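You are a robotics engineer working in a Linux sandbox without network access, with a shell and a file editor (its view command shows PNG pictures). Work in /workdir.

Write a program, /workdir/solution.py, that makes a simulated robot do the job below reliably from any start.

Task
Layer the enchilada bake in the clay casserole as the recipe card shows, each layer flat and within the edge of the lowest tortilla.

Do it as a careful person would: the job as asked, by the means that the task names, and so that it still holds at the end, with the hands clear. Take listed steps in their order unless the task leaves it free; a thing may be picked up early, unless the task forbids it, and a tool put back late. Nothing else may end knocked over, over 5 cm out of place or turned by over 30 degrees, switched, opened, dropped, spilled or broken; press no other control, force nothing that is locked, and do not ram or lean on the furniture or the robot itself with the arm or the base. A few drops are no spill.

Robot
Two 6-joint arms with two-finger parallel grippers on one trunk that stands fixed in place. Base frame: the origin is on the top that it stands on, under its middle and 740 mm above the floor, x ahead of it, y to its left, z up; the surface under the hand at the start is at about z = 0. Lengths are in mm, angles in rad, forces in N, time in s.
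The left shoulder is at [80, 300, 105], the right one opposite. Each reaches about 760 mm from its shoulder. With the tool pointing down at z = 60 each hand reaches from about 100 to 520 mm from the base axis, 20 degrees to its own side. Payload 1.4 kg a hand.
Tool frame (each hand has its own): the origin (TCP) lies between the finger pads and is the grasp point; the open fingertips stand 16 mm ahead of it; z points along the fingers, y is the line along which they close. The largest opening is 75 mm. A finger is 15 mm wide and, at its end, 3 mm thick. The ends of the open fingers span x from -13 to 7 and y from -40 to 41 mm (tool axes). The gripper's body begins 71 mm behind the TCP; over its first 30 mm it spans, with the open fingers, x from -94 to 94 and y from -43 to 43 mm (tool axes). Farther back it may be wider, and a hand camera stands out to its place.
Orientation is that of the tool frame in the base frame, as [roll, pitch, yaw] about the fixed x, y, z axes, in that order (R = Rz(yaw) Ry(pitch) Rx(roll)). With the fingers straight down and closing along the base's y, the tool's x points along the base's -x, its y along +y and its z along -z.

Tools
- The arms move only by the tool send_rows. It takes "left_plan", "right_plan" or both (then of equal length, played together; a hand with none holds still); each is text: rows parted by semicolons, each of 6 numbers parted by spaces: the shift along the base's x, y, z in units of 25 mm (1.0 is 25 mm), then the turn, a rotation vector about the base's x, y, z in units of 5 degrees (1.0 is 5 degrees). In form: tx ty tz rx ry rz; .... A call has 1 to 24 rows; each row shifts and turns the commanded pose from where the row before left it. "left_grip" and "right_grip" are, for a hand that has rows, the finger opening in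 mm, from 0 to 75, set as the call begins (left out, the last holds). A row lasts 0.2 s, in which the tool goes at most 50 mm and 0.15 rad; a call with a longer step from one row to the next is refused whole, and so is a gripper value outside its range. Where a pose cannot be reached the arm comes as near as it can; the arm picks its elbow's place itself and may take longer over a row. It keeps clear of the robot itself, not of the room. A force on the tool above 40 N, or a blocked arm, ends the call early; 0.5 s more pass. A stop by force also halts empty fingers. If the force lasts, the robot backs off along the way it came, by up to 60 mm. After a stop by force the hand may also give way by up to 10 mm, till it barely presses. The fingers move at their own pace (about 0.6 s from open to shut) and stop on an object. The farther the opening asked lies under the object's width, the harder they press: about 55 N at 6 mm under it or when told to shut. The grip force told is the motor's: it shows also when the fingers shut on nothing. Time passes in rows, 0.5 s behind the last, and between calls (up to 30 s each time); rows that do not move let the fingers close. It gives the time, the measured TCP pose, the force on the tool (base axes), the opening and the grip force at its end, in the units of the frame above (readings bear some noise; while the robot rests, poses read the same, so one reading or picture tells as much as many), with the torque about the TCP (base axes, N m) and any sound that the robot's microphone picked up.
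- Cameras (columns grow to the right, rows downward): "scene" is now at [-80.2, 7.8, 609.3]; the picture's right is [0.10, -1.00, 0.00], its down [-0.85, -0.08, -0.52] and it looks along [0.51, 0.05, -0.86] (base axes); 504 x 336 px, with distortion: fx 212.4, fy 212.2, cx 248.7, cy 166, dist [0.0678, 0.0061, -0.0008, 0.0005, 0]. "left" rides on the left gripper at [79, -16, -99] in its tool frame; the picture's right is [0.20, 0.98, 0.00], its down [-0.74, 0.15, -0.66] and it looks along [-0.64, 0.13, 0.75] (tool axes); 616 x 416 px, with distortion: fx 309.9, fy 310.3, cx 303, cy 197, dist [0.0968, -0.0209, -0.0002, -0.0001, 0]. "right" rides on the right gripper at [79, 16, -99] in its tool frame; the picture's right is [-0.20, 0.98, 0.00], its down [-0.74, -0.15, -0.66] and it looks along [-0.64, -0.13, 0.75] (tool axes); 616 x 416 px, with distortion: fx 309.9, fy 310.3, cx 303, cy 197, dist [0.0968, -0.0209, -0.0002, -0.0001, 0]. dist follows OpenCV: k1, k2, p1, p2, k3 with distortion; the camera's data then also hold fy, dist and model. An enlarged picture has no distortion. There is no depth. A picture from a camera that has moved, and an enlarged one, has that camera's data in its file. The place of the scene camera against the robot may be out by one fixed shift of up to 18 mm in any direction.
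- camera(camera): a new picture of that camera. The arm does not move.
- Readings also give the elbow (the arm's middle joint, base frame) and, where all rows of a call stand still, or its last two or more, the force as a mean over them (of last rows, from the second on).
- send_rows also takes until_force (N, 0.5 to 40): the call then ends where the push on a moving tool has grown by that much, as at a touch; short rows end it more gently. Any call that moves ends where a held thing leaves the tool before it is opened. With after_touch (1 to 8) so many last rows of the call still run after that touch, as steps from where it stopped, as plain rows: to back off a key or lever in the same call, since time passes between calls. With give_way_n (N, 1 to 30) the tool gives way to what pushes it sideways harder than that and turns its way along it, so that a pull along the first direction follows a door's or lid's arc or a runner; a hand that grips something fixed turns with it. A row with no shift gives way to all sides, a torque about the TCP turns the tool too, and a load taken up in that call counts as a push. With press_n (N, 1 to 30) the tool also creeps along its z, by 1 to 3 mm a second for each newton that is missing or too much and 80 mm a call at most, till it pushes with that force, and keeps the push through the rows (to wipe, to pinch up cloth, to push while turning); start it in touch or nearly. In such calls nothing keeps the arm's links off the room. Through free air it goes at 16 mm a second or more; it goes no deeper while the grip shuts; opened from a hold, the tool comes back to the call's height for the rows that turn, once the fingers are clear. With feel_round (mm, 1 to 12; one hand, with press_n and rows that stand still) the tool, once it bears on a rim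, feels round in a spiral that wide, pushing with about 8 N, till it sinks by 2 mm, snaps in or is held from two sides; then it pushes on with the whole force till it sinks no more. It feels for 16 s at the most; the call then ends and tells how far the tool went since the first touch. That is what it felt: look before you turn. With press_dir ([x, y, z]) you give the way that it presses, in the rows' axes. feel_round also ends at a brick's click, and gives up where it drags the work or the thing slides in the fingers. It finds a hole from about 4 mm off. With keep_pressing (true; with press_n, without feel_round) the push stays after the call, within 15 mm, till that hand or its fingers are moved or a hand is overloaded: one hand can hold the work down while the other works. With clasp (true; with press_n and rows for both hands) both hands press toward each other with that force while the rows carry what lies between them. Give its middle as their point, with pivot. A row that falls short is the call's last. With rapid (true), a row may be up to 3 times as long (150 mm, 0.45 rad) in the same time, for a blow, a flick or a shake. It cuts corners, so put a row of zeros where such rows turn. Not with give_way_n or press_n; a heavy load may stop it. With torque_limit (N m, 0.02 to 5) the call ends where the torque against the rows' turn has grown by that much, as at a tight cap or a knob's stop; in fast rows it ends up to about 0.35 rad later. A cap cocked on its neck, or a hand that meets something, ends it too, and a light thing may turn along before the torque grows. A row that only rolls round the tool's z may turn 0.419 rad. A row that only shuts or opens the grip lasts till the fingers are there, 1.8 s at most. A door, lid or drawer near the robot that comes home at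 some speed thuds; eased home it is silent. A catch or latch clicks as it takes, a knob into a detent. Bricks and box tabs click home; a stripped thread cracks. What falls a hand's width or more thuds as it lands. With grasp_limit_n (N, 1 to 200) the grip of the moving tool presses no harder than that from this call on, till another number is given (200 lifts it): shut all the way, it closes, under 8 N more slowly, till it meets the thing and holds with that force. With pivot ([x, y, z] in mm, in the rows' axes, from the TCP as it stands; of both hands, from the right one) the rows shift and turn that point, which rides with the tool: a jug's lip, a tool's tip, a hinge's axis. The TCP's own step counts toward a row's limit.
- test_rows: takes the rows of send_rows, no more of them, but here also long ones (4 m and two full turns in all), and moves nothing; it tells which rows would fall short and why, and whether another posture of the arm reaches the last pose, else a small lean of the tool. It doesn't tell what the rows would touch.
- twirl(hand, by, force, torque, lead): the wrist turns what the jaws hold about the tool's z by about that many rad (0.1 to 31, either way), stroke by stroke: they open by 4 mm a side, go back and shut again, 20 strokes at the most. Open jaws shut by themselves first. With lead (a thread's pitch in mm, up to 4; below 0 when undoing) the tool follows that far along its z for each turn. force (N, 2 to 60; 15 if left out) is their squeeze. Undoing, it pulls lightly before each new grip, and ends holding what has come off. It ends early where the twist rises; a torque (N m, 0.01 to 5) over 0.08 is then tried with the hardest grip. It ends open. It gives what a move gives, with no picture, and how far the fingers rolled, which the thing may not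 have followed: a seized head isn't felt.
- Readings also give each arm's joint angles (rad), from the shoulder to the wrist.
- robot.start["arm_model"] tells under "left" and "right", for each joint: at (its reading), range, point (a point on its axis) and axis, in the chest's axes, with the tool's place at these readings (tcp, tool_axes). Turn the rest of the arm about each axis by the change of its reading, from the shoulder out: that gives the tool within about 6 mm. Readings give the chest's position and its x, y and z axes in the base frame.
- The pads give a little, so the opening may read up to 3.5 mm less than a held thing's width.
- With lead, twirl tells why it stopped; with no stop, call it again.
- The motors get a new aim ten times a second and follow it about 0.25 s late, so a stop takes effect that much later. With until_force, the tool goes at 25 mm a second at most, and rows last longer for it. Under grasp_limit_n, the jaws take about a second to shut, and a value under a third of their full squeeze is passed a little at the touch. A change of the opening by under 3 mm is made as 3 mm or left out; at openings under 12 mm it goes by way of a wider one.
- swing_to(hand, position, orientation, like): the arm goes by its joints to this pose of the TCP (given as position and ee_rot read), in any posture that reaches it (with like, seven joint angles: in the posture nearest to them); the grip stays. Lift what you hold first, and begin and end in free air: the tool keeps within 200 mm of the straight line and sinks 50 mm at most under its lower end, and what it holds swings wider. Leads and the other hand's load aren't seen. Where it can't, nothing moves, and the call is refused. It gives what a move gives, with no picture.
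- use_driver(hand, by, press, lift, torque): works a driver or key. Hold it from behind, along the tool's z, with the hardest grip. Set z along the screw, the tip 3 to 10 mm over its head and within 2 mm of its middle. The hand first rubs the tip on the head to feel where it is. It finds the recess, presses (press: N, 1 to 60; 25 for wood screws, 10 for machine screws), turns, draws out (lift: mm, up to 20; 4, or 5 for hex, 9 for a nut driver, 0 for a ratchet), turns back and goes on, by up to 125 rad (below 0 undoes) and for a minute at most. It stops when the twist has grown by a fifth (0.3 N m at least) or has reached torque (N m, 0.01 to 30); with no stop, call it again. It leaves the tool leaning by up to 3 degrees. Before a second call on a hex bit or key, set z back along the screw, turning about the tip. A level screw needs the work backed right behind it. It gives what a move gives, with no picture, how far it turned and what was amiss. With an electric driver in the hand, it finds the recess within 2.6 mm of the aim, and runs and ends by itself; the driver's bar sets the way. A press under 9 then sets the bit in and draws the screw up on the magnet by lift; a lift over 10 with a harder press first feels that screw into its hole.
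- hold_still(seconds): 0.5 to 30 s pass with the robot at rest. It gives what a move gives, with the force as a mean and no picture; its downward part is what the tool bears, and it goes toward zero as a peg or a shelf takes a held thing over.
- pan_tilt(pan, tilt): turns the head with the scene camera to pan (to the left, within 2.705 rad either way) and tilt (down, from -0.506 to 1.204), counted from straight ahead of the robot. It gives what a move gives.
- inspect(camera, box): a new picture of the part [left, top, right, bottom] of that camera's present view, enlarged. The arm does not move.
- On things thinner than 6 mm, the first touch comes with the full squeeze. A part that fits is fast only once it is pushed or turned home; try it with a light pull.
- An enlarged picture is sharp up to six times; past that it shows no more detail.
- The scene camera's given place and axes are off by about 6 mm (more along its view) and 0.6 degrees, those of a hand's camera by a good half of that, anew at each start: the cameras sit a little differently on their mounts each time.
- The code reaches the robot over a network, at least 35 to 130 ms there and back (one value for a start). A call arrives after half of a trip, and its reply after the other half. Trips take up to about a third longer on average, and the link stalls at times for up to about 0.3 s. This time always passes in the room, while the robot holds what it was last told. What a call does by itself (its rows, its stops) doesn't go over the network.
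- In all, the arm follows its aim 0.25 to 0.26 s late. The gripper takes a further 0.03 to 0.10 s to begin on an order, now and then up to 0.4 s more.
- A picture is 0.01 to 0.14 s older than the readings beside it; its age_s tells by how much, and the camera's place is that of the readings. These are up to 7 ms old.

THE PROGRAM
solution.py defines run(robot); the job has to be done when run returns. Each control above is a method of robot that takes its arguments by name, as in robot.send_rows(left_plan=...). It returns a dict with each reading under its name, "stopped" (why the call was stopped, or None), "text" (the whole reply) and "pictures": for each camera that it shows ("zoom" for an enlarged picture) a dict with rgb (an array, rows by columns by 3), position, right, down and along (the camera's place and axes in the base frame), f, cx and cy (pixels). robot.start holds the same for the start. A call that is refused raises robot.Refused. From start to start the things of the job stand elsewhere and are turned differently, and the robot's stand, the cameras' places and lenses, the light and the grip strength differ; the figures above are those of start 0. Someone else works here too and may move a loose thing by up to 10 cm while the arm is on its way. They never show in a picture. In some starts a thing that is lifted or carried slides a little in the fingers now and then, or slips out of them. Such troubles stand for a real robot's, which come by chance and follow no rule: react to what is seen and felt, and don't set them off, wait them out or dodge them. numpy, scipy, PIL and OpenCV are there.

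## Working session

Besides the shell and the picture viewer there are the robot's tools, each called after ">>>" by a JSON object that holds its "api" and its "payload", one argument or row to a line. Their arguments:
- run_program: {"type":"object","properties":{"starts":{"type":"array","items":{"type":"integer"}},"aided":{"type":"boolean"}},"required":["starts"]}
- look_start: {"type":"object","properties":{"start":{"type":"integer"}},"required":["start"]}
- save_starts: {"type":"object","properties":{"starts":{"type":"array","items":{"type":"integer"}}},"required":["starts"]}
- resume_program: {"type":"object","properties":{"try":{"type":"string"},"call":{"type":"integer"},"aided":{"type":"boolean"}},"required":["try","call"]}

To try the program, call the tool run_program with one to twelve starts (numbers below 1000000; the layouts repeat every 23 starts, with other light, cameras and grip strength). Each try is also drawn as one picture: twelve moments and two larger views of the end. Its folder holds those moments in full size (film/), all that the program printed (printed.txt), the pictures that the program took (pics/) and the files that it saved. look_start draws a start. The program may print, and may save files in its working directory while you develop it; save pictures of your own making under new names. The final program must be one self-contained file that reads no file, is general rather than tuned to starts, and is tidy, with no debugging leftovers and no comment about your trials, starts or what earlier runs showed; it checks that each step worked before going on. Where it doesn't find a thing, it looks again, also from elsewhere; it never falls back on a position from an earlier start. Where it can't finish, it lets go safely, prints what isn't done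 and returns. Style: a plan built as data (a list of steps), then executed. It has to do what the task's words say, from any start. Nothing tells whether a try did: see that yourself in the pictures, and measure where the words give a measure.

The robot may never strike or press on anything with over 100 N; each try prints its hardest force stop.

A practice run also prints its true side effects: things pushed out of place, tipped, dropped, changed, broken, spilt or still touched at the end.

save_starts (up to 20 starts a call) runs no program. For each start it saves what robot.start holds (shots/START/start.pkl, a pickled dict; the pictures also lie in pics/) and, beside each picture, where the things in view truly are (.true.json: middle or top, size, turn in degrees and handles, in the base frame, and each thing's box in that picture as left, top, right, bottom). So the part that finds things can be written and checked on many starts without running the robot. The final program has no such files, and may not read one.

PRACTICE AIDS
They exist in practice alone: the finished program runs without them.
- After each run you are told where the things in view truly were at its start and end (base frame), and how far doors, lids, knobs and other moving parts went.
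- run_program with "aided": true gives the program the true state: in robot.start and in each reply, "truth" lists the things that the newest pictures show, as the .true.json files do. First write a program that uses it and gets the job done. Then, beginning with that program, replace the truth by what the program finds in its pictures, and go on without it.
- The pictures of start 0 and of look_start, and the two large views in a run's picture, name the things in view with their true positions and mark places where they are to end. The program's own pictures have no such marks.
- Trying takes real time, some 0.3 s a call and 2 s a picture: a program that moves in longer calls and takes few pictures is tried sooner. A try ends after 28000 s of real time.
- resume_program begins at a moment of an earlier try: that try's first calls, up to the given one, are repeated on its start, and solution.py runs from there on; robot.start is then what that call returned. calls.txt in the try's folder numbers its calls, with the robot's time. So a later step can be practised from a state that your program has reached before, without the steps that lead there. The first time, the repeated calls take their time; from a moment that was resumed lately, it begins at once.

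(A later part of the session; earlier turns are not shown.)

```bash
cd /workdir && for d in runs/033_*; do cmp solution.py $d/solution.py && echo -n "ok "; done; echo; sed -n 520,960p solution.py
```

```text
ok ok ok ok ok ok ok ok ok ok ok ok 
            for pixels, (image, free, least, counts) in zip(outlines(self.state), curves):
                normals, edges, clear = find_edges(image, pixels, reach, least)
                shown = lookup(free, pixels) & counts
                yield normals * (shown & clear & lookup(free, edges))[:, None], edges, shown, pixels

        def measure(reach):
            normals, edges, *_ = map(np.concatenate, zip(*search(reach)))
            return lambda state: ((np.concatenate(outlines(state)) - edges) * normals).sum(1)

        self.fuse(measure, landmarks, reaches)
        return [(shown.sum(), (normals.any(1) & (norm(pixels - edges) < 1.5)).sum())
                for normals, edges, shown, pixels in search(3)]

    def fit_fingers(self, shots, opening):
        """Finds how the camera sits on the hand, from the fingers' outline against changing backgrounds."""
        image = tinted(np.mean([shot.rgb for shot in shots], 0), BRIGHT)
        outline = subdivide(FINGER_OUTLINE, 6)
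        fingers = [on_finger(outline, sign, opening)[::-sign] for sign in (-1, 1)]
        curves = [(-image, np.ones(image.shape, bool), 0.05, True)] * 2
        self.fit_outlines(lambda state: [self.project(self.mounted(state), finger) for finger in fingers],
                          curves, [], (24, 12, 5, 3))

    def fit_rounds(self, shot, landmarks, reaches=(10, 5, 3)):
        """Refines the filter from the edges of round things, and notes each one's share of fitting edge."""
        if not landmarks:
            return
        eye = place_of(self.camera(shot.joints))
        parts, curves = [], []
        for landmark in landmarks:
            if landmark.kind is DISH:
                rim = landmark.outline(self.state)
                outward = (rim - self.centre(landmark)) / DISH.radius
                wall_hidden = ((eye - rim) * outward).sum(1) < 0.1 * (eye[Z] - DISH.height)
                parts += [(landmark, 0.0), (landmark, RIM_WIDTH)]
                curves += [(shot.channel(RED), shot.free, 0.035, wall_hidden),
                           (-shot.channel((0.5, 0.5, 0)), shot.free, 0.035, True)]
            else:
                parts.append((landmark, 0.0))
                curves.append((shot.channel(landmark.kind.tint), shot.free, 0.04, True))

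        def outlines(state):
            camera = self.camera(shot.joints, state)
            return [self.project(camera, landmark.outline(state, inset)) for landmark, inset in parts]

        counts = self.fit_outlines(outlines, curves, landmarks, reaches)
        for landmark in landmarks:
            shown, fitting = np.sum([c for c, part in zip(counts, parts) if part[0] is landmark], 0)
            landmark.support = fitting / max(shown, 20)


# -------------------------------------------------------------------------------------- motion

class Stopped(Trouble):
    """A move ended early."""


class NoRoom(Trouble):
    """A move can't be planned."""


class Slipped(Trouble):
    """What the fingers held is gone, or has moved in them."""


def eased(count):
    """Shares of a move, row by row, that begin and end gently."""
    t = np.arange(1, count + 1) / count
    return t - 0.6 * np.sin(2 * np.pi * t) / (2 * np.pi)


def pose_step(a, b):
    """The shift and the turn from one pose to the next, in the base's axes."""
    turn = Rotation.from_matrix(b[:3, :3] @ a[:3, :3].T).as_rotvec()
    return place_of(b) - place_of(a), turn


def between(a, b, shares):
    move, turn = pose_step(a, b)
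    return np.array([make_pose(place_of(a) + share * move, Rotation.from_rotvec(share * turn).as_matrix() @ a[:3, :3])
                     for share in shares])


class Arm:
    """Moves one arm to true poses, making up for its errors and its joints' friction."""

    FRICTION = np.array([0.005, 0.012, 0.011, 0.008, 0.008, 0.007])
    LEVER = np.array([350, 400, 350, 240, 170, 45])

    def __init__(self, robot, name):
        self.robot, self.name, self.side = robot, name, SIDES[name]
        self.base = arm_base(self.side)
        self.read(robot.start)
        self.aim, self.shots = self.joints, []
        self.lags = np.array([-self.FRICTION, self.FRICTION])
        self.model = Calibration(self.side, self.joints, robot.start["pictures"][name])

    def read(self, reply):
        axes = Rotation.from_euler("xyz", reply[f"{self.name}_ee_rot"]).as_matrix()
        self.joints = solve_joints(self.side, make_pose(reply[f"{self.name}_position"], axes))
        if np.isnan(self.joints).any():
            self.joints = np.delete(reply[f"{self.name}_joint angles"], 2)
        self.opening = float(reply[f"{self.name}_gripper_width"])
        self.squeeze = float(reply[f"{self.name}_gripper_force"])

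    @property
    def pose(self):
        return self.model.tool(self.joints)

    @property
    def tip(self):
        return tip_of(self.pose)

    def send(self, aims, grip=None, **options):
        aims = np.clip(aims, JOINT_RANGE[:, 0] + 0.004, JOINT_RANGE[:, 1] - 0.004)
        poses = tool_pose(self.side, np.r_[[self.aim], aims])
        rows = []
        for a, b in zip(poses, poses[1:]):
            move, turn = pose_step(a, b)
            parts = int(max(norm(move) / 48, norm(turn) / 0.145)) + 1
            rows += [" ".join(f"{v:.4f}" for v in np.r_[move / 25, np.degrees(turn) / 5] / parts)] * parts
        if grip is not None:
            options[f"{self.name}_grip"] = float(grip)
        for first in range(0, len(rows), 24):
            options[f"{self.name}_plan"] = ";".join(rows[first:first + 24])
            try:
                reply = self.robot.send_rows(**options)
            except self.robot.Refused as refusal:
                self.aim = self.joints
                raise Stopped(refusal) from refusal
            self.read(reply)
            if reply["stopped"]:
                self.aim = self.joints
                raise (Slipped if "left the tool" in reply["stopped"] else Stopped)(reply["stopped"])
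            if "out of reach" in reply["text"]:
                self.aim = self.joints
                raise Stopped(f"the {self.name} arm fell short")
        self.aim = aims[-1]

    def friction(self):
        """The joints' mean lag behind their aims, and what friction adds to it either way."""
        return self.lags.mean(0), np.maximum((self.lags[1] - self.lags[0]) / 2, self.FRICTION / 2)

    def follow(self, path, **options):
        """Goes through these joint angles, a row each, aiming past them by the friction."""
        if np.isnan(path).any():
            raise Trouble(f"the {self.name} arm does not reach there")
        mean, friction = self.friction()
        load = np.clip((self.aim - self.joints - mean) / friction, -1, 1)
        aims = []
        for q, step in zip(path, np.diff(np.r_[[self.joints], path], axis=0)):
            load = np.clip(load + step / 0.0015, -1, 1)
            aims.append(q + mean + load * friction)
        self.send(np.array(aims), **options)

    def glide(self, *poses, pace=15.0, pause=0, **options):
        """Goes in straight lines through the poses, at about pace mm a row, and pauses for some rows."""
        corners = [self.pose, *poses]
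        lengths = [max(norm(move), 200 * norm(turn), 1e-6) for move, turn in map(pose_step, corners, corners[1:])]
        ends = np.cumsum(lengths)
        way = []
        for gone in eased(int(ends[-1] // pace) + 1) * ends[-1]:
            leg = min(np.searchsorted(ends, gone), len(poses) - 1)
            way.extend(between(corners[leg], corners[leg + 1], [1 - (ends[leg] - gone) / lengths[leg]]))
        self.follow(self.model.joints(np.array(way + pause * way[-1:])), **options)

    def joint_path(self, start, end, pace):
        change = end - start
        fine = tool_pose(self.side, np.linspace(start, end, 20))
        length = norm(np.diff(place_of(fine), axis=0)).sum()
        turn = sum(norm(pose_step(a, b)[1]) for a, b in zip(fine, fine[1:]))
        count = int(max(length / pace, max(turn, abs(change).max()) * 280 / pace)) + 1
        return start + eased(count)[:, None] * change

    def swing(self, stations, pace=28.0, **options):
        """Goes by its joints through the stations, in free air, and learns how far they lag."""
        stations = [self.joints, *stations]
        self.follow(np.concatenate([self.joint_path(a, b, pace) for a, b in zip(stations, stations[1:])]), **options)
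        moved = np.outer([-1, 1], stations[-1] - stations[-2]) > 0.08
        self.lags += 0.25 * moved * np.clip(self.aim - self.joints - self.lags, -0.012, 0.012)

    def settle(self, pose, within=1.5, tries=3, lower=0.0):
        """Nudges the joints that friction has left short of the pose; the tips may stay that much lower."""
        goal = self.model.joints(pose)
        mean, friction = self.friction()
        for _ in range(tries):
            off = self.tip - tip_of(pose)
            if norm(off - np.clip(off[Z], -lower, 0) * UP) < within:
                return
            short = goal - self.joints
            way = np.sign(short)
            push = np.clip((self.aim - self.joints - mean) * way, 0.9 * friction, 2.2 * friction)
            nudge = (abs(short) * self.LEVER > 0.45 * within) * (goal + mean + way * push - self.aim)
            self.send(self.aim + np.outer([0.5, 1, 1, 1], nudge))

    def creep(self, pose, pace=6.0, **leeway):
        self.glide(pose, pace=pace, pause=1)
        self.settle(pose, **leeway)

    def grip(self, opening, **options):
        self.send([self.aim] * 2, grip=opening, **options)

    def look(self):
        self.send([self.aim])
        picture = self.robot.camera(camera=self.name)["pictures"][self.name]
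        self.model.move_on(self.joints)
        self.shots = self.shots[-29:] + [Shot(picture["rgb"], self.joints, self.model.free_view(self.opening))]
        return self.shots[-1]


# -------------------------------------------------------------------------------------- seeing

TABLE = vector(np.arange(60, 760, 20)[:, None], np.arange(-860, 861, 20), TOPPING_THICKNESS)


@dataclass(eq=False)
class Sighting:
    kind: Kind
    centre: np.ndarray
    pixel: np.ndarray
    yaw: float
    score: float
    lie: Lie = None

    def points(self):
        return carry(shift(self.centre) @ spin(Z, self.yaw), self.kind.points())


class TopView:
    """A shot redrawn on a plane: for each cell its place and its colour, and whether it is seen."""

    def __init__(self, model, shot, centre, half, step, flattest=0.35, slope=(0, 0, 0)):
        self.model, self.shot, self.camera, self.step = model, shot, model.camera(shot.joints), step
        self.eye = place_of(self.camera)
        cells = np.arange(-(half // step), half // step + 1) * step
        x, y = cells[:, None], cells[None, :]
        self.places = centre + vector(x, y, x * slope[X] + y * slope[Y])
        pixels = np.clip(model.project(self.camera, self.places), -9, 9999).astype(np.float32)
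        rays = self.eye - self.places
        self.seen = lookup(shot.free, pixels) & (rays[..., Z] > flattest * norm(rays))
        self.rgb = cv2.remap(np.float32(shot.rgb), pixels, None, cv2.INTER_LINEAR)

    def channel(self, tint):
        return tinted(self.rgb, tint)

    def disc(self, radius):
        return cv2.getStructuringElement(cv2.MORPH_ELLIPSE, (2 * int(radius / self.step) + 1,) * 2)

    def shows_well(self, points, margin=22):
        """Which of the points are seen from near and from above, with all that lies round them."""
        rays = self.eye - self.places
        well = np.uint8(self.seen & (norm(rays) < 380) & (rays[..., Z] > 0.6 * norm(rays)))
        well = cv2.erode(well, self.disc(margin), borderType=cv2.BORDER_CONSTANT, borderValue=0)
        return lookup(well > 0, (points - self.places[0, 0])[..., 1::-1] / self.step)

    def smoothed(self, image, blur):
        seen = np.float32(self.seen)
        total, weight = (cv2.GaussianBlur(part, (0, 0), blur / self.step) for part in (image * seen, seen))
        return total / (weight + 1e-6)

    def slopes(self, tint, blur, faint):
        """The way in which the tint grows at each cell; about 1 long at any edge that is more than faint."""
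        image = self.channel(tint)
        detail = self.smoothed(image, blur) - self.smoothed(image, 4 * blur)
        slopes = np.array(np.gradient(detail)) * 3.5 * blur / self.step
        return np.float32(slopes * self.seen / (maximum_filter(np.hypot(*slopes), 3) + faint))

    def match(self, slopes, covers, size, yaw, fewest):
        """For each cell, how well the edges about it fit the shape; less where under that share of it shows."""
        half = int(size / self.step) + 4
        fine = (np.arange(-3 * half - 1, 3 * half + 2) / 3) * self.step
        x, y = fine[:, None], fine[None, :]
        shape = np.float32(covers(x * np.cos(yaw) + y * np.sin(yaw), y * np.cos(yaw) - x * np.sin(yaw)))
        edges = np.array(np.gradient(cv2.GaussianBlur(shape, (0, 0), 1.8)[1::3, 1::3]))
        fit, shown = (sum(cv2.filter2D(image, -1, kernel, borderType=cv2.BORDER_CONSTANT) for image, kernel in pairs)
                      for pairs in (zip(slopes, edges), [(np.float32(self.seen), np.hypot(*edges))]))
        return fit / np.maximum(shown, fewest * np.hypot(*edges).sum())

    def greenness(self, kind):
        """For each cell, how much of what lies about it is as green as this kind of thing."""
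        green = np.uint8(self.seen & (self.channel(GREEN) > self.shot.plain_green + kind.greener[0]))
        green = cv2.morphologyEx(cv2.medianBlur(green, 3), cv2.MORPH_CLOSE, self.disc(0.7 * kind.radius))
        blur = 0.55 * kind.radius / self.step
        return cv2.GaussianBlur(np.float32(green), (0, 0), blur, borderType=cv2.BORDER_CONSTANT)

    def find(self, kind, least, fewest=0.8, yaws=None):
        """The things of this kind that show here, the clearest first."""
        if yaws is None or not kind.face:
            yaws = np.radians(np.arange(0, 360, 12)) if kind.face else [0.0]
        if kind is JALAPENO:
            scores = self.greenness(kind)[None]
        else:
            slopes = self.slopes(kind.tint, 0.9 * self.step, 0.25 if kind in SHEETS else 0.08)
            scores = np.array([self.match(slopes, kind.covers, kind.radius, yaw, fewest) for yaw in yaws])
        score = scores.max(0)
        peaks = (score > least) & (score == maximum_filter(score, int(kind.radius / self.step) * 2 + 1))
        sightings = []
        for i, j in np.argwhere(peaks[1:-1, 1:-1]) + 1:
            turn = scores[:, i, j].argmax()
            between_cells = vector(summit(*scores[turn, i - 1:i + 2, j]), summit(*scores[turn, i, j - 1:j + 2]), 0)
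            centre = self.places[i, j] + self.step * between_cells
            sightings.append(Sighting(kind, centre, self.model.project(self.camera, centre[None])[0],
                                      yaws[turn], score[i, j]))
        return sorted(sightings, key=lambda sighting: -sighting.score)


def summit(before, at, after):
    """Where the parabola through three evenly spaced values peaks, counted from the middle one."""
    return float(np.clip((after - before) / (4 * at - 2 * before - 2 * after + 1e-9), -0.5, 0.5))


def tints_at(model, shot, tint, points):
    """The tint in which a shot shows these points; NaN where it doesn't show them."""
    pixels = model.project(model.camera(shot.joints), points) + 0.5
    index = np.clip(pixels, 0, model.lens.size - 1).astype(int)
    return np.where(lookup(shot.free, pixels), tinted(shot.rgb[index[..., 1], index[..., 0]], tint), np.nan)


def ring_tint(model, shot, tint, centre, radius, percentile=50):
    values = tints_at(model, shot, tint, ring(centre, radius, 36))
    return np.nanpercentile(values, percentile) if np.isfinite(values).any() else np.nan


def looks_right(model, shot, sighting):
    """Whether a sighting has the hue of its kind; a jalapeno ring is found by its hue in the first place."""
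    low, high = sighting.kind.greener
    green = ring_tint(model, shot, GREEN, sighting.centre, 35 if sighting.kind in SHEETS else 7)
    return sighting.kind == JALAPENO or low < green - shot.plain_green < high


def share_shown(model, shot, landmark, flattest=0.4):
    """How much of a landmark's outline the shot should show."""
    camera, outline = model.camera(shot.joints), landmark.outline(model.state)
    rays = place_of(camera) - outline
    return (lookup(shot.free, model.project(camera, outline)) & (rays[:, Z] > flattest * norm(rays))).mean()


def follow_rounds(model, shot):
    """Fits the round things that should be in view; gives those that turn out not to be there."""
    shares = {landmark: share_shown(model, shot, landmark) for landmark in model.known(*ROUNDS)}
    shown = [landmark for landmark in shares if shares[landmark] > 0.2]
    before = model.state, model.covariance
    model.fit_rounds(shot, shown)
    missed = [landmark for landmark in shown if landmark.support < 0.35]
    if missed:
        model.state, model.covariance = before
        model.fit_rounds(shot, [landmark for landmark in shown if landmark not in missed])
    return [landmark for landmark in missed if shares[landmark] > 0.5]


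def sight_rounds(model, shot):
    """The casserole and the sheets that a shot shows, the clearest first."""
    eye = place_of(model.camera(shot.joints))
    high = TopView(model, shot, at_height(eye, DISH.height), 500, 6, 0.4)
    low = TopView(model, shot, at_height(eye, TORTILLA.height), 480, 4, 0.4)
    dishes = [s for s in high.find(DISH, 0.36, 0.6)
              if ring_tint(model, shot, RED, s.centre, DISH.radius - RIM_WIDTH / 2) > 0.44]
    sheets = [s for kind in SHEETS for s in low.find(kind, 0.28, 0.6)
              if ring_tint(model, shot, RED, s.centre, 0.8 * kind.radius) < 0.55 and looks_right(model, shot, s)]
    return dishes[:1] + sorted(sheets, key=lambda s: -s.score)


def spot_rounds(model, shot, rough=False):
    """Brings the round things' landmarks up to date with a shot; rough is for an arm not yet calibrated."""
    sightings = sight_rounds(model, shot)
    again = {model.nearest(sighting.kind, sighting.centre, 45): sighting.pixel for sighting in sightings[::-1]}
    again.pop(None, None)
    if rough and again:
        model.fit_points(shot, list(again), list(again.values()), 6.0)
    for landmark in follow_rounds(model, shot):
        model.drop(landmark)
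    for sighting in sightings:
        kind = sighting.kind
        centre = model.locate(shot, sighting.pixel, kind.height)
        if any(norm(model.centre(other) - centre) < 0.7 * (kind.radius + other.kind.radius)
               for other in model.known(*ROUNDS)):
            continue
        before = model.state, model.covariance
        landmark = model.add(kind, centre)
        model.fit_rounds(shot, [landmark], (16, 8, 4, 3))
        if landmark.support < (0.55 if kind is DISH else 0.7):
            model.drop(landmark)
            model.state, model.covariance = before


def fine_lines(model, shot, centre):
    """How clearly thin dark lines show about a place, such as an onion's rings."""
    lines = cv2.morphologyEx(shot.channel((0.4, 0.4, 0.2)), cv2.MORPH_BLACKHAT, np.ones((5, 5), np.uint8))
    points = np.concatenate([ring(centre, radius, 24) for radius in (2, 4, 6, 8)])
    return np.percentile(map_coordinates(lines, model.project(model.camera(shot.joints), points).T[::-1], order=0), 90)


def convinces(model, shot, sighting):
    """Whether a sighting is enough to believe in a new topping; most faces are paler than what lies round them."""
    kind, centre = sighting.kind, sighting.centre
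    if not kind.face:
        return sighting.score > 0.42
    paler = ring_tint(model, shot, PALE, centre, 7, 60) - ring_tint(model, shot, PALE, centre, kind.radius + 8, 80)
    if kind is ONION and paler > -0.12 and fine_lines(model, shot, centre) > 0.05:
        return True
    return paler > 0.04 and sighting.score > (0.44 if kind is ONION else 0.35)


def find_slate(model, shot, centre, radius):
    """The dark slate about a place, as a corner: for both edges, the heading into it and how far off they run."""
    around = np.concatenate([ring(np.zeros(3), radius + out, 48) for out in (4, 9, 14, 20, 26)])
    slate = np.nan_to_num(np.sign(0.28 - tints_at(model, shot, WARM, centre + around)))
    if (slate > 0).sum() < 8:
        return np.zeros(2), np.full(2, 99.0)
    headings, edges = np.radians(np.arange(0, 360, 3)), np.arange(-56.0, 50)
    beyond = np.float32(1 + np.tanh(((level(headings) @ around.T)[:, None] - edges[:, None]) / 2))
    score = (beyond * np.float32(slate)) @ np.roll(beyond, -30, 0).transpose(0, 2, 1)
    turn, *offs = np.unravel_index(score.argmax(), score.shape)
    headings = headings[turn] + np.array([0, np.pi / 2])
    to_eye = place_of(model.camera(shot.joints)) - centre
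    return headings, edges[offs] + SLATE_HEIGHT * np.maximum(-level(headings) @ to_eye / to_eye[Z], 0)


def find_lie(model, shot, sighting):
    """How a topping lies: on the table, on the slate, or leaning on the slate's edge."""
    kind = sighting.kind
    headings, edges = find_slate(model, shot, at_height(sighting.centre, SLATE_HEIGHT), kind.radius)
    uphill, edge = headings[edges.argmax()], edges.max()
    if edges.min() > 0:
        uphill, edge = bearing(edges @ level(headings)), norm(edges)
    along = (sighting.points() - sighting.centre) @ level(uphill)
    if edge < along.mean() + 1.5:
        return Lie(uphill, edge, 0.0, TOPPING_THICKNESS + SLATE_HEIGHT)
    tilts = np.radians(np.arange(40, 5, -1))
    reaches = SLATE_HEIGHT / np.tan(tilts) + TOPPING_THICKNESS * np.sin(tilts) + along.min() * np.cos(tilts)
    tilt = np.interp(edge, reaches, tilts)
    tilt *= SLATE_HEIGHT / np.sin(tilt) < np.ptp(along) + 1
    return Lie(uphill, edge, tilt, TOPPING_THICKNESS * np.cos(tilt) - along.min() * np.sin(tilt))


def set_on(model, shot, sighting, lie):
    """The sighting, moved to the middle of the topping's face if it lies like that."""
    depth = 0 if sighting.kind.face else TOPPING_THICKNESS / 2 * lie.normal
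    centre = model.locate(shot, sighting.pixel, (lie.height * UP - depth)[Z]) + depth
    return replace(sighting, centre=centre, lie=lie)
```

```bash
cd /workdir && sed -n 960,1330p solution.py
```

```text
def face_pixel(model, shot, sighting):
    return model.project(model.camera(shot.joints), sighting.centre[None])[0]


def sight_toppings(model, shot, room, centre, half):
    """The toppings that a shot shows about a place, each at the height of what it lies on."""
    view = TopView(model, shot, at_height(centre, TOPPING_THICKNESS + SLATE_HEIGHT / 2), half, 1.5, 0.3)
    view.seen &= room.open_table(view.places, view.eye)
    sightings = []
    for sighting in sorted((s for kind in TOPPINGS for s in view.find(kind, 0.29)), key=lambda s: -s.score):
        if (looks_right(model, shot, sighting) and all(norm(s.centre - sighting.centre) > 22 for s in sightings)
                and (sighting.score > 0.33 or convinces(model, shot, sighting))):
            for _ in range(2):
                sighting = set_on(model, shot, sighting, find_lie(model, shot, sighting))
            sightings.append(sighting)
    return view, sightings


def spot_toppings(model, shot, room, centre, half):
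    """Brings the toppings' landmarks about a place up to date with a shot."""
    view, sightings = sight_toppings(model, shot, room, centre, half)
    room.looks += view.shows_well(TABLE)
    seen = {}
    for landmark in model.known(*TOPPINGS):
        place = model.centre(landmark)
        same = next((s for s in sightings if s.kind is landmark.kind and norm((s.centre - place)[:2]) < 22), None)
        if view.shows_well(place) and not (same and abs(same.lie.height - landmark.lie.height) < 2.5):
            model.drop(landmark)
            landmark = same and model.add(same.kind, same.centre, 1.0)
        if same:
            sightings.remove(same)
            seen[landmark] = same
    for sighting in sightings:
        ray = view.eye - sighting.centre
        if ray[Z] > 0.45 * norm(ray) and room.distance(sighting.centre) > 10 and convinces(model, shot, sighting):
            seen[model.add(sighting.kind, sighting.centre, 1.0)] = sighting
    for landmark, sighting in seen.items():
        if landmark.lie is None or view.shows_well(sighting.centre):
            landmark.yaw, landmark.lie = sighting.yaw, sighting.lie
    if seen:
        model.fit_points(shot, list(seen), [face_pixel(model, shot, sighting) for sighting in seen.values()], 2.0)


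def follow_topping(model, shot, room, topping):
    """Fits a known topping in a close and slanting shot; False where the shot shows that it has gone."""
    kind, centre, lie = topping.kind, model.centre(topping), topping.lie
    view = TopView(model, shot, centre, 60, 1.5, 0.15, lie.slope * bool(kind.face))
    view.seen &= ~room.hides(view.places, view.eye)
    for sighting in view.find(kind, 0.17 if lie.on_stack else 0.27, yaws=topping.yaw + np.radians([-12, 0, 12])):
        if norm(sighting.centre - centre) < 24 and looks_right(model, shot, sighting):
            pixel = sighting.pixel if kind.face else face_pixel(model, shot, set_on(model, shot, sighting, lie))
            model.fit_points(shot, [topping], [pixel], 3.0)
            return True
    ray = view.eye - centre
    return min(ray @ lie.normal, ray[Z]) < 0.35 * norm(ray) or room.hides(ring(centre, 12, 8), view.eye).any()


def find_lump(model, shot, room, centre, within):
    """The clearest spot about a place that differs from all round it and is no known topping, if there is one.

    That may be a slice standing on edge. Gives its foot, and the heading across it.
    """
    view = TopView(model, shot, at_height(centre, 18), within + 36, 2, 0.55)
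    view.seen &= ~room.hides(view.places, view.eye) & (room.distance(view.places) > 8)
    for topping in model.known(*TOPPINGS):
        view.seen &= norm((view.places - model.centre(topping))[..., :2]) > topping.kind.radius + 9
    around = view.disc(34) - np.pad(view.disc(30), 2)
    images = np.array([view.smoothed(view.channel(tint), 2.5) for tint in (PALE, RED)])
    scores = np.array([image - cv2.dilate(np.where(view.seen, image, -9), around) for image in images])
    scores *= (cv2.erode(np.uint8(view.seen & room.open_table(view.places, view.eye)), view.disc(8))
               * (cv2.filter2D(np.float32(view.seen), -1, around / around.sum()) > 0.55)
               * (norm((view.places - centre)[..., :2]) < within))
    best, *cell = np.unravel_index(scores.argmax(), scores.shape)
    if scores.max() < 0.15:
        return None
    near = view.seen & (norm(view.places - view.places[tuple(cell)]) < 24)
    middle = np.average(view.places[near], 0, np.maximum(scores[best], 0)[near])
    slopes = np.array(np.gradient(images[best]))[:, near]
    on_slate = find_slate(model, shot, at_height(middle, SLATE_HEIGHT), 20)[1].max() < 0
    return at_height(middle, on_slate * SLATE_HEIGHT), bearing(np.linalg.eigh(slopes @ slopes.T)[1][:, 1])


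def sheet_on_top(model, shot, kind, dish, stack):
    """Whether the stack's top has the colour of this kind of sheet, judged against the casserole's rim."""
    rim = ring_tint(model, shot, RED, dish, DISH.radius - RIM_WIDTH / 2)
    top = np.median([ring_tint(model, shot, RED, stack, radius) for radius in (12, 22, 32, 42)])
    return 0.1 < rim - top < 0.38 if kind is TORTILLA else rim - top > 0.32


def sight_on_cheese(model, shot, room, kind, stack):
    """The toppings of a kind that lie in the casserole, where they are bluer or darker than the cheese."""
    top = stack + TOPPING_THICKNESS * UP
    kind = replace(kind, tint=(0, -2, 2.5) if kind.face else (-1, 0, 0))
    cheese = min(ring_tint(model, shot, BLUE, top, radius, 25) for radius in (10, 25, 40))
    view, sightings = TopView(model, shot, top, 120, 1.5), []
    view.seen &= ~room.hides(view.places, view.eye)
    for sighting in view.find(kind, 0.31 if kind == MUSHROOM else 0.39):
        if kind.face:
            bluer = ring_tint(model, shot, BLUE, sighting.centre, 7) - cheese
            right = bluer > 0.09 and looks_right(model, shot, sighting)
        else:
            right = ring_tint(model, shot, GREEN, sighting.centre, 11.5, 70) > shot.plain_green + kind.greener[0]
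        if right and room.in_dish(sighting.centre) and all(norm(s.centre - sighting.centre) > 22 for s in sightings):
            sightings.append(sighting)
    return sightings


def lie_at_edge(face, stack):
    """How a topping lies at the stack's edge: level on the stack or on the floor, and hanging outward in between."""
    underside = face[Z] - TOPPING_THICKNESS
    tilt = np.clip(min(stack[Z] - underside, underside - DISH_FLOOR) / 25, 0, 0.5)
    return Lie(bearing(stack - face), -np.inf, tilt, face[Z], max(underside + 2, DISH_FLOOR))


def spot_stray(model, shot, room, sighting, stack):
    """Brings up to date the landmark of a topping at the stack's edge, whose height only a second view tells."""
    drop = stack[Z] - DISH_FLOOR
    guess = model.locate(shot, sighting.pixel, stack[Z] + TOPPING_THICKNESS - drop / 2)
    stray = model.nearest(sighting.kind, guess, 26) or model.add(sighting.kind, guess, 1 + drop / 3)
    stray.yaw, stray.lie = sighting.yaw, lie_at_edge(model.centre(stray), stack)
    follow_topping(model, shot, room, stray)
    stray.lie = lie_at_edge(model.centre(stray), stack)


def find_slats(model, shots, landmark, about=None):
    """The heading of the slats under a sheet, and how far to the left of its middle a gap runs."""
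    centre, pitch = model.centre(landmark), SLAT_PITCH[landmark.kind]
    headings = np.radians(np.arange(-90, 90, 0.5))
    across = level(headings + np.pi / 2)[:, :2].T
    waves = np.array([1, 2, 3]) * 2j * np.pi / pitch
    echoes = aligned = 0
    for shot in shots:
        view = TopView(model, shot, at_height(centre, SLAT_HEIGHT), 122, 1.5, 0.5)
        slopes = np.array(np.gradient(2 * view.smoothed(view.channel(BRIGHT), 1.2)))
        slopes *= view.seen / (maximum_filter(np.hypot(*slopes), 7) + 0.1)
        usable = (np.hypot(*slopes) > 0.2) & (norm(view.places - centre) < 122)
        for sheet in model.known(*SHEETS):
            usable &= norm(view.places - model.centre(sheet)) > sheet.kind.radius + 5
        top, slopes = view.places[usable], slopes[:, usable].T
        foot = top + (top - view.eye) * SLAT_HEIGHT / (view.eye[Z] - SLAT_HEIGHT)
        top, foot = ((points - centre)[:, :2] @ across for points in (top, foot))
        rise = slopes @ across
        slat = np.where(rise > 0, np.minimum(top, foot) - SLAT_WIDTH / 2, np.maximum(top, foot) + SLAT_WIDTH / 2)
        weight = rise**16 / norm(slopes)[:, None]**12
        echoes = echoes + np.array([(weight * np.exp(wave * slat)).sum(0) for wave in waves])
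        aligned = aligned + weight.sum(0)
    gaps = np.arange(-pitch / 2, pitch / 2, 0.25)
    score = (echoes.T @ np.exp(-np.outer(waves, gaps + pitch / 2))).real
    square = (aligned[:180] + aligned[180:]).argmax()
    merit = score.max(1) if about is None else abs(np.cos(headings - about))
    best = max(square, square + 180, key=lambda i: merit[i])
    return headings[best], gaps[score[best].argmax()]


def contrast(views, room, tint, inner, *outers):
    """For each row of points, how steadily the tint is higher at the inner ones than at all the outer ones."""
    votes = []
    for model, shot in views:
        values = tints_at(model, shot, tint, np.array([inner, *outers]))
        vote = np.tanh((values[0] - np.maximum(values[1], np.fmax.reduce(values[1:]))) / 0.12)
        eye = place_of(model.camera(shot.joints))
        votes.append(np.where((norm(inner - eye) > 750) | room.hides(inner, eye) | room.in_dish(inner), np.nan, vote))
    votes = np.concatenate(votes, -1)
    return np.nansum(votes, -1) / (np.isfinite(votes).sum(-1) + inner.shape[-2])


def find_card(views, room):
    """The pose of the middle of the recipe card's lower edge, from its border and its nine round pictures."""
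    def border(inset):
        side, upright = CARD_WIDTH / 2 - inset, np.linspace(12, 200, 8)
        return np.r_[vector(0, side, upright), vector(0, -side, upright), vector(0, np.linspace(-200, 200, 14), inset)]

    def pictures(radius):
        column, row, angle = grid([106, -29, -163], [60, 147, 235], np.radians(np.arange(0, 360, 60)))
        return vector(0, column + radius * np.cos(angle), row + radius * np.sin(angle))

    best, sweeps = np.array([550.0, 0.0, 0.0]), [(12, (18, 36, 0), 9), (6, (3, 3, 4), 6), (2, (3, 4, 3), 4)]
    if room.card is not None:
        best, sweeps = at_height(place_of(room.card), bearing(room.card[:3, X])), sweeps[1:]
    room = replace(room, card=None)
    for step, counts, margin in sweeps:
        options = best + np.transpose(grid(*(np.arange(-n, n + 1) for n in counts))) * step * np.array([1, 1, 0.004])
        poses = shift(at_height(options, 0)) @ spin(Z, options[:, 2])
        faces = poses @ spin(Y, CARD_LEAN)
        score = contrast(views, room, PALE, carry(faces, border(margin)), carry(faces, border(-margin)))
        score += 2 * contrast(views, room, WARM, *(carry(faces, pictures(33 + out)) for out in (-margin, margin)))
        best = options[score.argmax()]
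    return poses[score.argmax()], score.max() / 3


def find_wall(views, room, start, end, outward):
    """How far outward from the line between two points the wooden top ends, and how clear that is."""
    distances = np.arange(0, 650, 3.0)
    lines = np.linspace(start, end, 30) + distances[:, None, None] * outward
    score = contrast(views, room, WARM, *(lines + beyond * outward for beyond in (-9, 9, 60, 150, 280)))
    score = np.convolve(score, np.ones(5) / 5, "same")
    return distances[score.argmax()], score.max()


# ------------------------------------------------------------------------------------ planning

def outside(*beyond):
    """The distance from a box, given how far a point lies beyond each of its sides; below 0 inside."""
    return np.sqrt((np.maximum(beyond, 0)**2).sum(0)) + np.minimum(np.max(beyond, 0), 0)


@dataclass
class Room:
    """What the arms have to keep clear of: the casserole, the card, the walls, the low things and each other."""
    arms: list
    dish: np.ndarray = None
    card: np.ndarray = None
    back_wall: float = np.inf
    right_wall: float = -np.inf
    racks: list = field(default_factory=list)
    looks: np.ndarray = field(default_factory=lambda: np.zeros(TABLE.shape[:2]))

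    def on_card(self, points):
        """Points in the card's frame: x into its face, z up along it."""
        face = self.card @ spin(Y, CARD_LEAN)
        return (points - place_of(face)) @ face[:3, :3]

    def distance(self, points):
        """How far each point is from the nearest tall thing, below 0 inside it."""
        gaps = [self.back_wall - points[..., X], points[..., Y] - self.right_wall]
        if self.dish is not None:
            out = norm(points[..., :2] - self.dish[:2])
            inner = np.interp(points[..., Z], [DISH_FLOOR, DISH.height], [DISH_FLOOR_RADIUS, DISH.radius - RIM_WIDTH])
            gaps.append(outside(np.maximum(inner - out, out - DISH.radius), points[..., Z] - DISH.height))
        if self.card is not None:
            local = self.on_card(points)
            before, past = -local[..., X], abs(local[..., Y]) - CARD_WIDTH / 2
            over = points[..., Z] - CARD_HEIGHT * np.cos(CARD_LEAN)
            gaps += [outside(abs(before + 8) - 8, past, over), outside(before, past + CARD_OVERHANG, over)]
        return np.min(gaps, 0)

    def headroom(self, points):
        """How far each point is from the slate, the racks and the toppings."""
        mounds = self.racks + [(arm.model.centre(m), m.kind.radius) for arm in self.arms
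                               for m in arm.model.known(*TOPPINGS)]
        gap = points[..., Z] - SLATE_HEIGHT
        near = points[..., Z] < 60
        low = points[near]
        gap[near] = np.min([gap[near], *(np.maximum(norm(low[:, :2] - top[:2]) - radius, low[:, Z] - top[Z])
                                         for top, radius in mounds)], 0)
        return gap

    def in_dish(self, points):
        return norm(points[..., :2] - (np.inf if self.dish is None else self.dish[:2])) < DISH.radius - RIM_WIDTH

    def hides(self, points, eye):
        """Which of the points can't be seen from there for the card or the casserole."""
        hidden = np.zeros(np.broadcast_shapes(points.shape, eye.shape)[:-1], bool)
        if self.card is not None:
            near, far = self.on_card(eye), self.on_card(points)
            crossing = far + (near - far) * far[..., :1] / (far[..., :1] - near[..., :1] + 1e-9)
            within = (abs(crossing[..., Y]) < CARD_WIDTH / 2 + 6) & (crossing[..., Z] < CARD_HEIGHT)
            hidden |= within & (far[..., X] > -3) & (near[..., X] < 0)
        if self.dish is not None:
            crossing = points + (eye - points) * (DISH.height - points[..., 2:]) / (eye[..., 2:] - points[..., 2:])
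            behind = np.where(self.in_dish(points), ~self.in_dish(crossing),
                              norm(crossing[..., :2] - self.dish[:2]) < DISH.radius)
            hidden |= behind & (points[..., Z] < DISH.height)
        return hidden

    def open_table(self, points, eye):
        """Which of the points lie on a part of the table that can be seen from there."""
        off_racks = np.all([norm(points[..., :2] - top[:2]) > radius for top, radius in self.racks], 0)
        return (self.distance(points) > 0) & ~self.hides(points, eye) & ~self.in_dish(points) & off_racks

    def clearance(self, arm, q, opening, low=False, load=None):
        """How much room the arm has at each set of joint readings, in mm; below 0 where it can't go.

        With low, the fingers may be down among the low things, and the hand close over them. load
        holds points of what hangs from the fingertips.
        """
        result = np.full(q.shape[:-1], -np.inf)
        within = joint_room(q) > 0
        q = q[within]
        links = arm.model.links(q)
        fingers, body = (carry(links[-1], points) for points in hand_shape(arm.side, opening))
        if load is not None:
            body = np.concatenate([body, tip_of(links[-1])[:, None] + load], 1)
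        hand, balls = np.concatenate([fingers, body], 1), housings(links)
        gaps = [self.distance(hand).min(1), (self.distance(balls) - HOUSING_RADII).min(1),
                (self.headroom(body) + SLATE_HEIGHT if low else self.headroom(hand)).min(1),
                self_clearance(arm.side, q, opening),
                250 * joint_room(q), 70 * (q[:, 2] - ELBOW_LEAST)]
        for other in self.arms:
            if other is not arm:
                spine = place_of(np.array(arm_links(other.side, other.joints)))
                gaps += [from_segment(np.concatenate([body, balls], 1), a, b).min(1) - girth
                         for a, b, girth in zip(spine, spine[1:], (90, 110, 120, 160))]
        result[within] = np.min(gaps, 0)
        return result

    def pose_clearance(self, arm, poses, opening, low=False, load=None):
        return self.clearance(arm, arm.model.joints(poses), opening, low, load)


def raised(poses, height):
    return shift(UP * height) @ poses


def stance(arm, heading, reach, height, pitch):
    """Joint angles that hold the fingertips straight out from the shoulder."""
    return arm.model.joints(tip_pose(at_height(arm.base + np.asarray(reach)[..., None] * level(heading), height),
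                                     heading, np.radians(pitch)))


def route(arm, room, goal, opening, load=None):
    """Stations on a short and clear way to these joint angles."""
    if joint_room(goal) < 0:
        raise NoRoom(f"the {arm.name} arm does not reach there")
    ends = np.array([arm.joints, goal])
    wanted = min(18, room.clearance(arm, ends, opening, load=load).min() - 2)
    if room.clearance(arm, np.linspace(*ends, 24), opening, load=load).min() >= wanted:
        return [goal]
    heading, posture, roll = grid(-arm.side * np.linspace(*ends[:, 0], 3), range(3), [*ends[:, 5], 0])
    hubs = stance(arm, heading, *np.array([[260, 205, 68], [340, 185, 72], [210, 150, 82]])[posture].T)
    hubs[:, 5] = roll
    above = [arm.model.joints(raised(arm.model.tool(ends), height)) for height in (30, 75)]
    stations = np.concatenate([*above, hubs])
    stations = np.r_[ends, stations[room.clearance(arm, stations, opening, load=load) >= wanted]]
    a, b = np.triu_indices(len(stations), 1)
    clear = room.clearance(arm, np.linspace(stations[a], stations[b], 14), opening, load=load).min(0)
    costs = np.zeros((len(stations),) * 2)
    costs[a, b] = np.where(clear >= min(wanted, 6),
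                           0.5 + norm(stations[a] - stations[b]) + 0.4 * np.maximum(wanted - clear, 0), 0)
    onward = dijkstra(costs, directed=False, indices=1, return_predecessors=True)[1]
    if onward[0] < 0:
        raise NoRoom(f"the {arm.name} arm has no clear way")
    way = [onward[0]]
    while way[-1] != 1:
        way.append(onward[way[-1]])
    return list(stations[way])


def viewpoint(arm, room, points, distance, unlike):
    """Joint angles from which the hand camera has a steep, open view of the points, unlike some earlier ones."""
    centre = points.mean(0)
    width, height = arm.model.lens.size
    turn, pitch, roll, column, far = grid(np.radians([-70, -35, 0, 35, 70]), np.radians(np.arange(45, 110, 9)),
                                          np.radians(np.arange(-108, 109, 24)), np.linspace(0.2, 0.8, 5), [1, 1.3, 1.6])
    tools = tip_pose(np.zeros(3), bearing(centre - arm.base) + turn, pitch, roll)
    cameras = tools @ arm.model.mounted()
    spots = np.c_[column * width, (0.2 + 0.4 * abs(column - 0.5)) * height]
    rays = np.einsum("nij,nj->ni", cameras[:, :3, :3], arm.model.lens.rays(spots))
    eyes = centre - (far * distance)[:, None] * rays
    poses = shift(eyes - place_of(cameras)) @ tools
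    joints = arm.model.joints(poses)
    usable = room.clearance(arm, joints, 0) > 22
    if not usable.any():
        raise NoRoom(f"the {arm.name} camera can't get a view")
    shown = lookup(arm.model.free_view(0), arm.model.project(poses[usable] @ arm.model.mounted(), points))
    shown &= ~room.hides(points, eyes[usable, None])
    joints = joints[usable]
    score = 2 * shown.mean(-1) - 2 * rays[usable, Z] - 0.8 * far[usable] - 0.12 * norm(joints - arm.joints)
    for earlier in unlike:
        score += 0.6 * np.minimum(norm(joints - earlier), 1.0)
    return joints[score.argmax()]


def resting(arm, room):
    """Joint angles at which the arm is drawn in and turned out of the other one's way."""
    options = stance(arm, arm.side * np.radians(np.arange(45, -20, -5)), 215, 160, 76)
    return options[np.minimum(room.clearance(arm, options, arm.opening), 22).argmax()]


# ------------------------------------------------------------------------------------ handling
```

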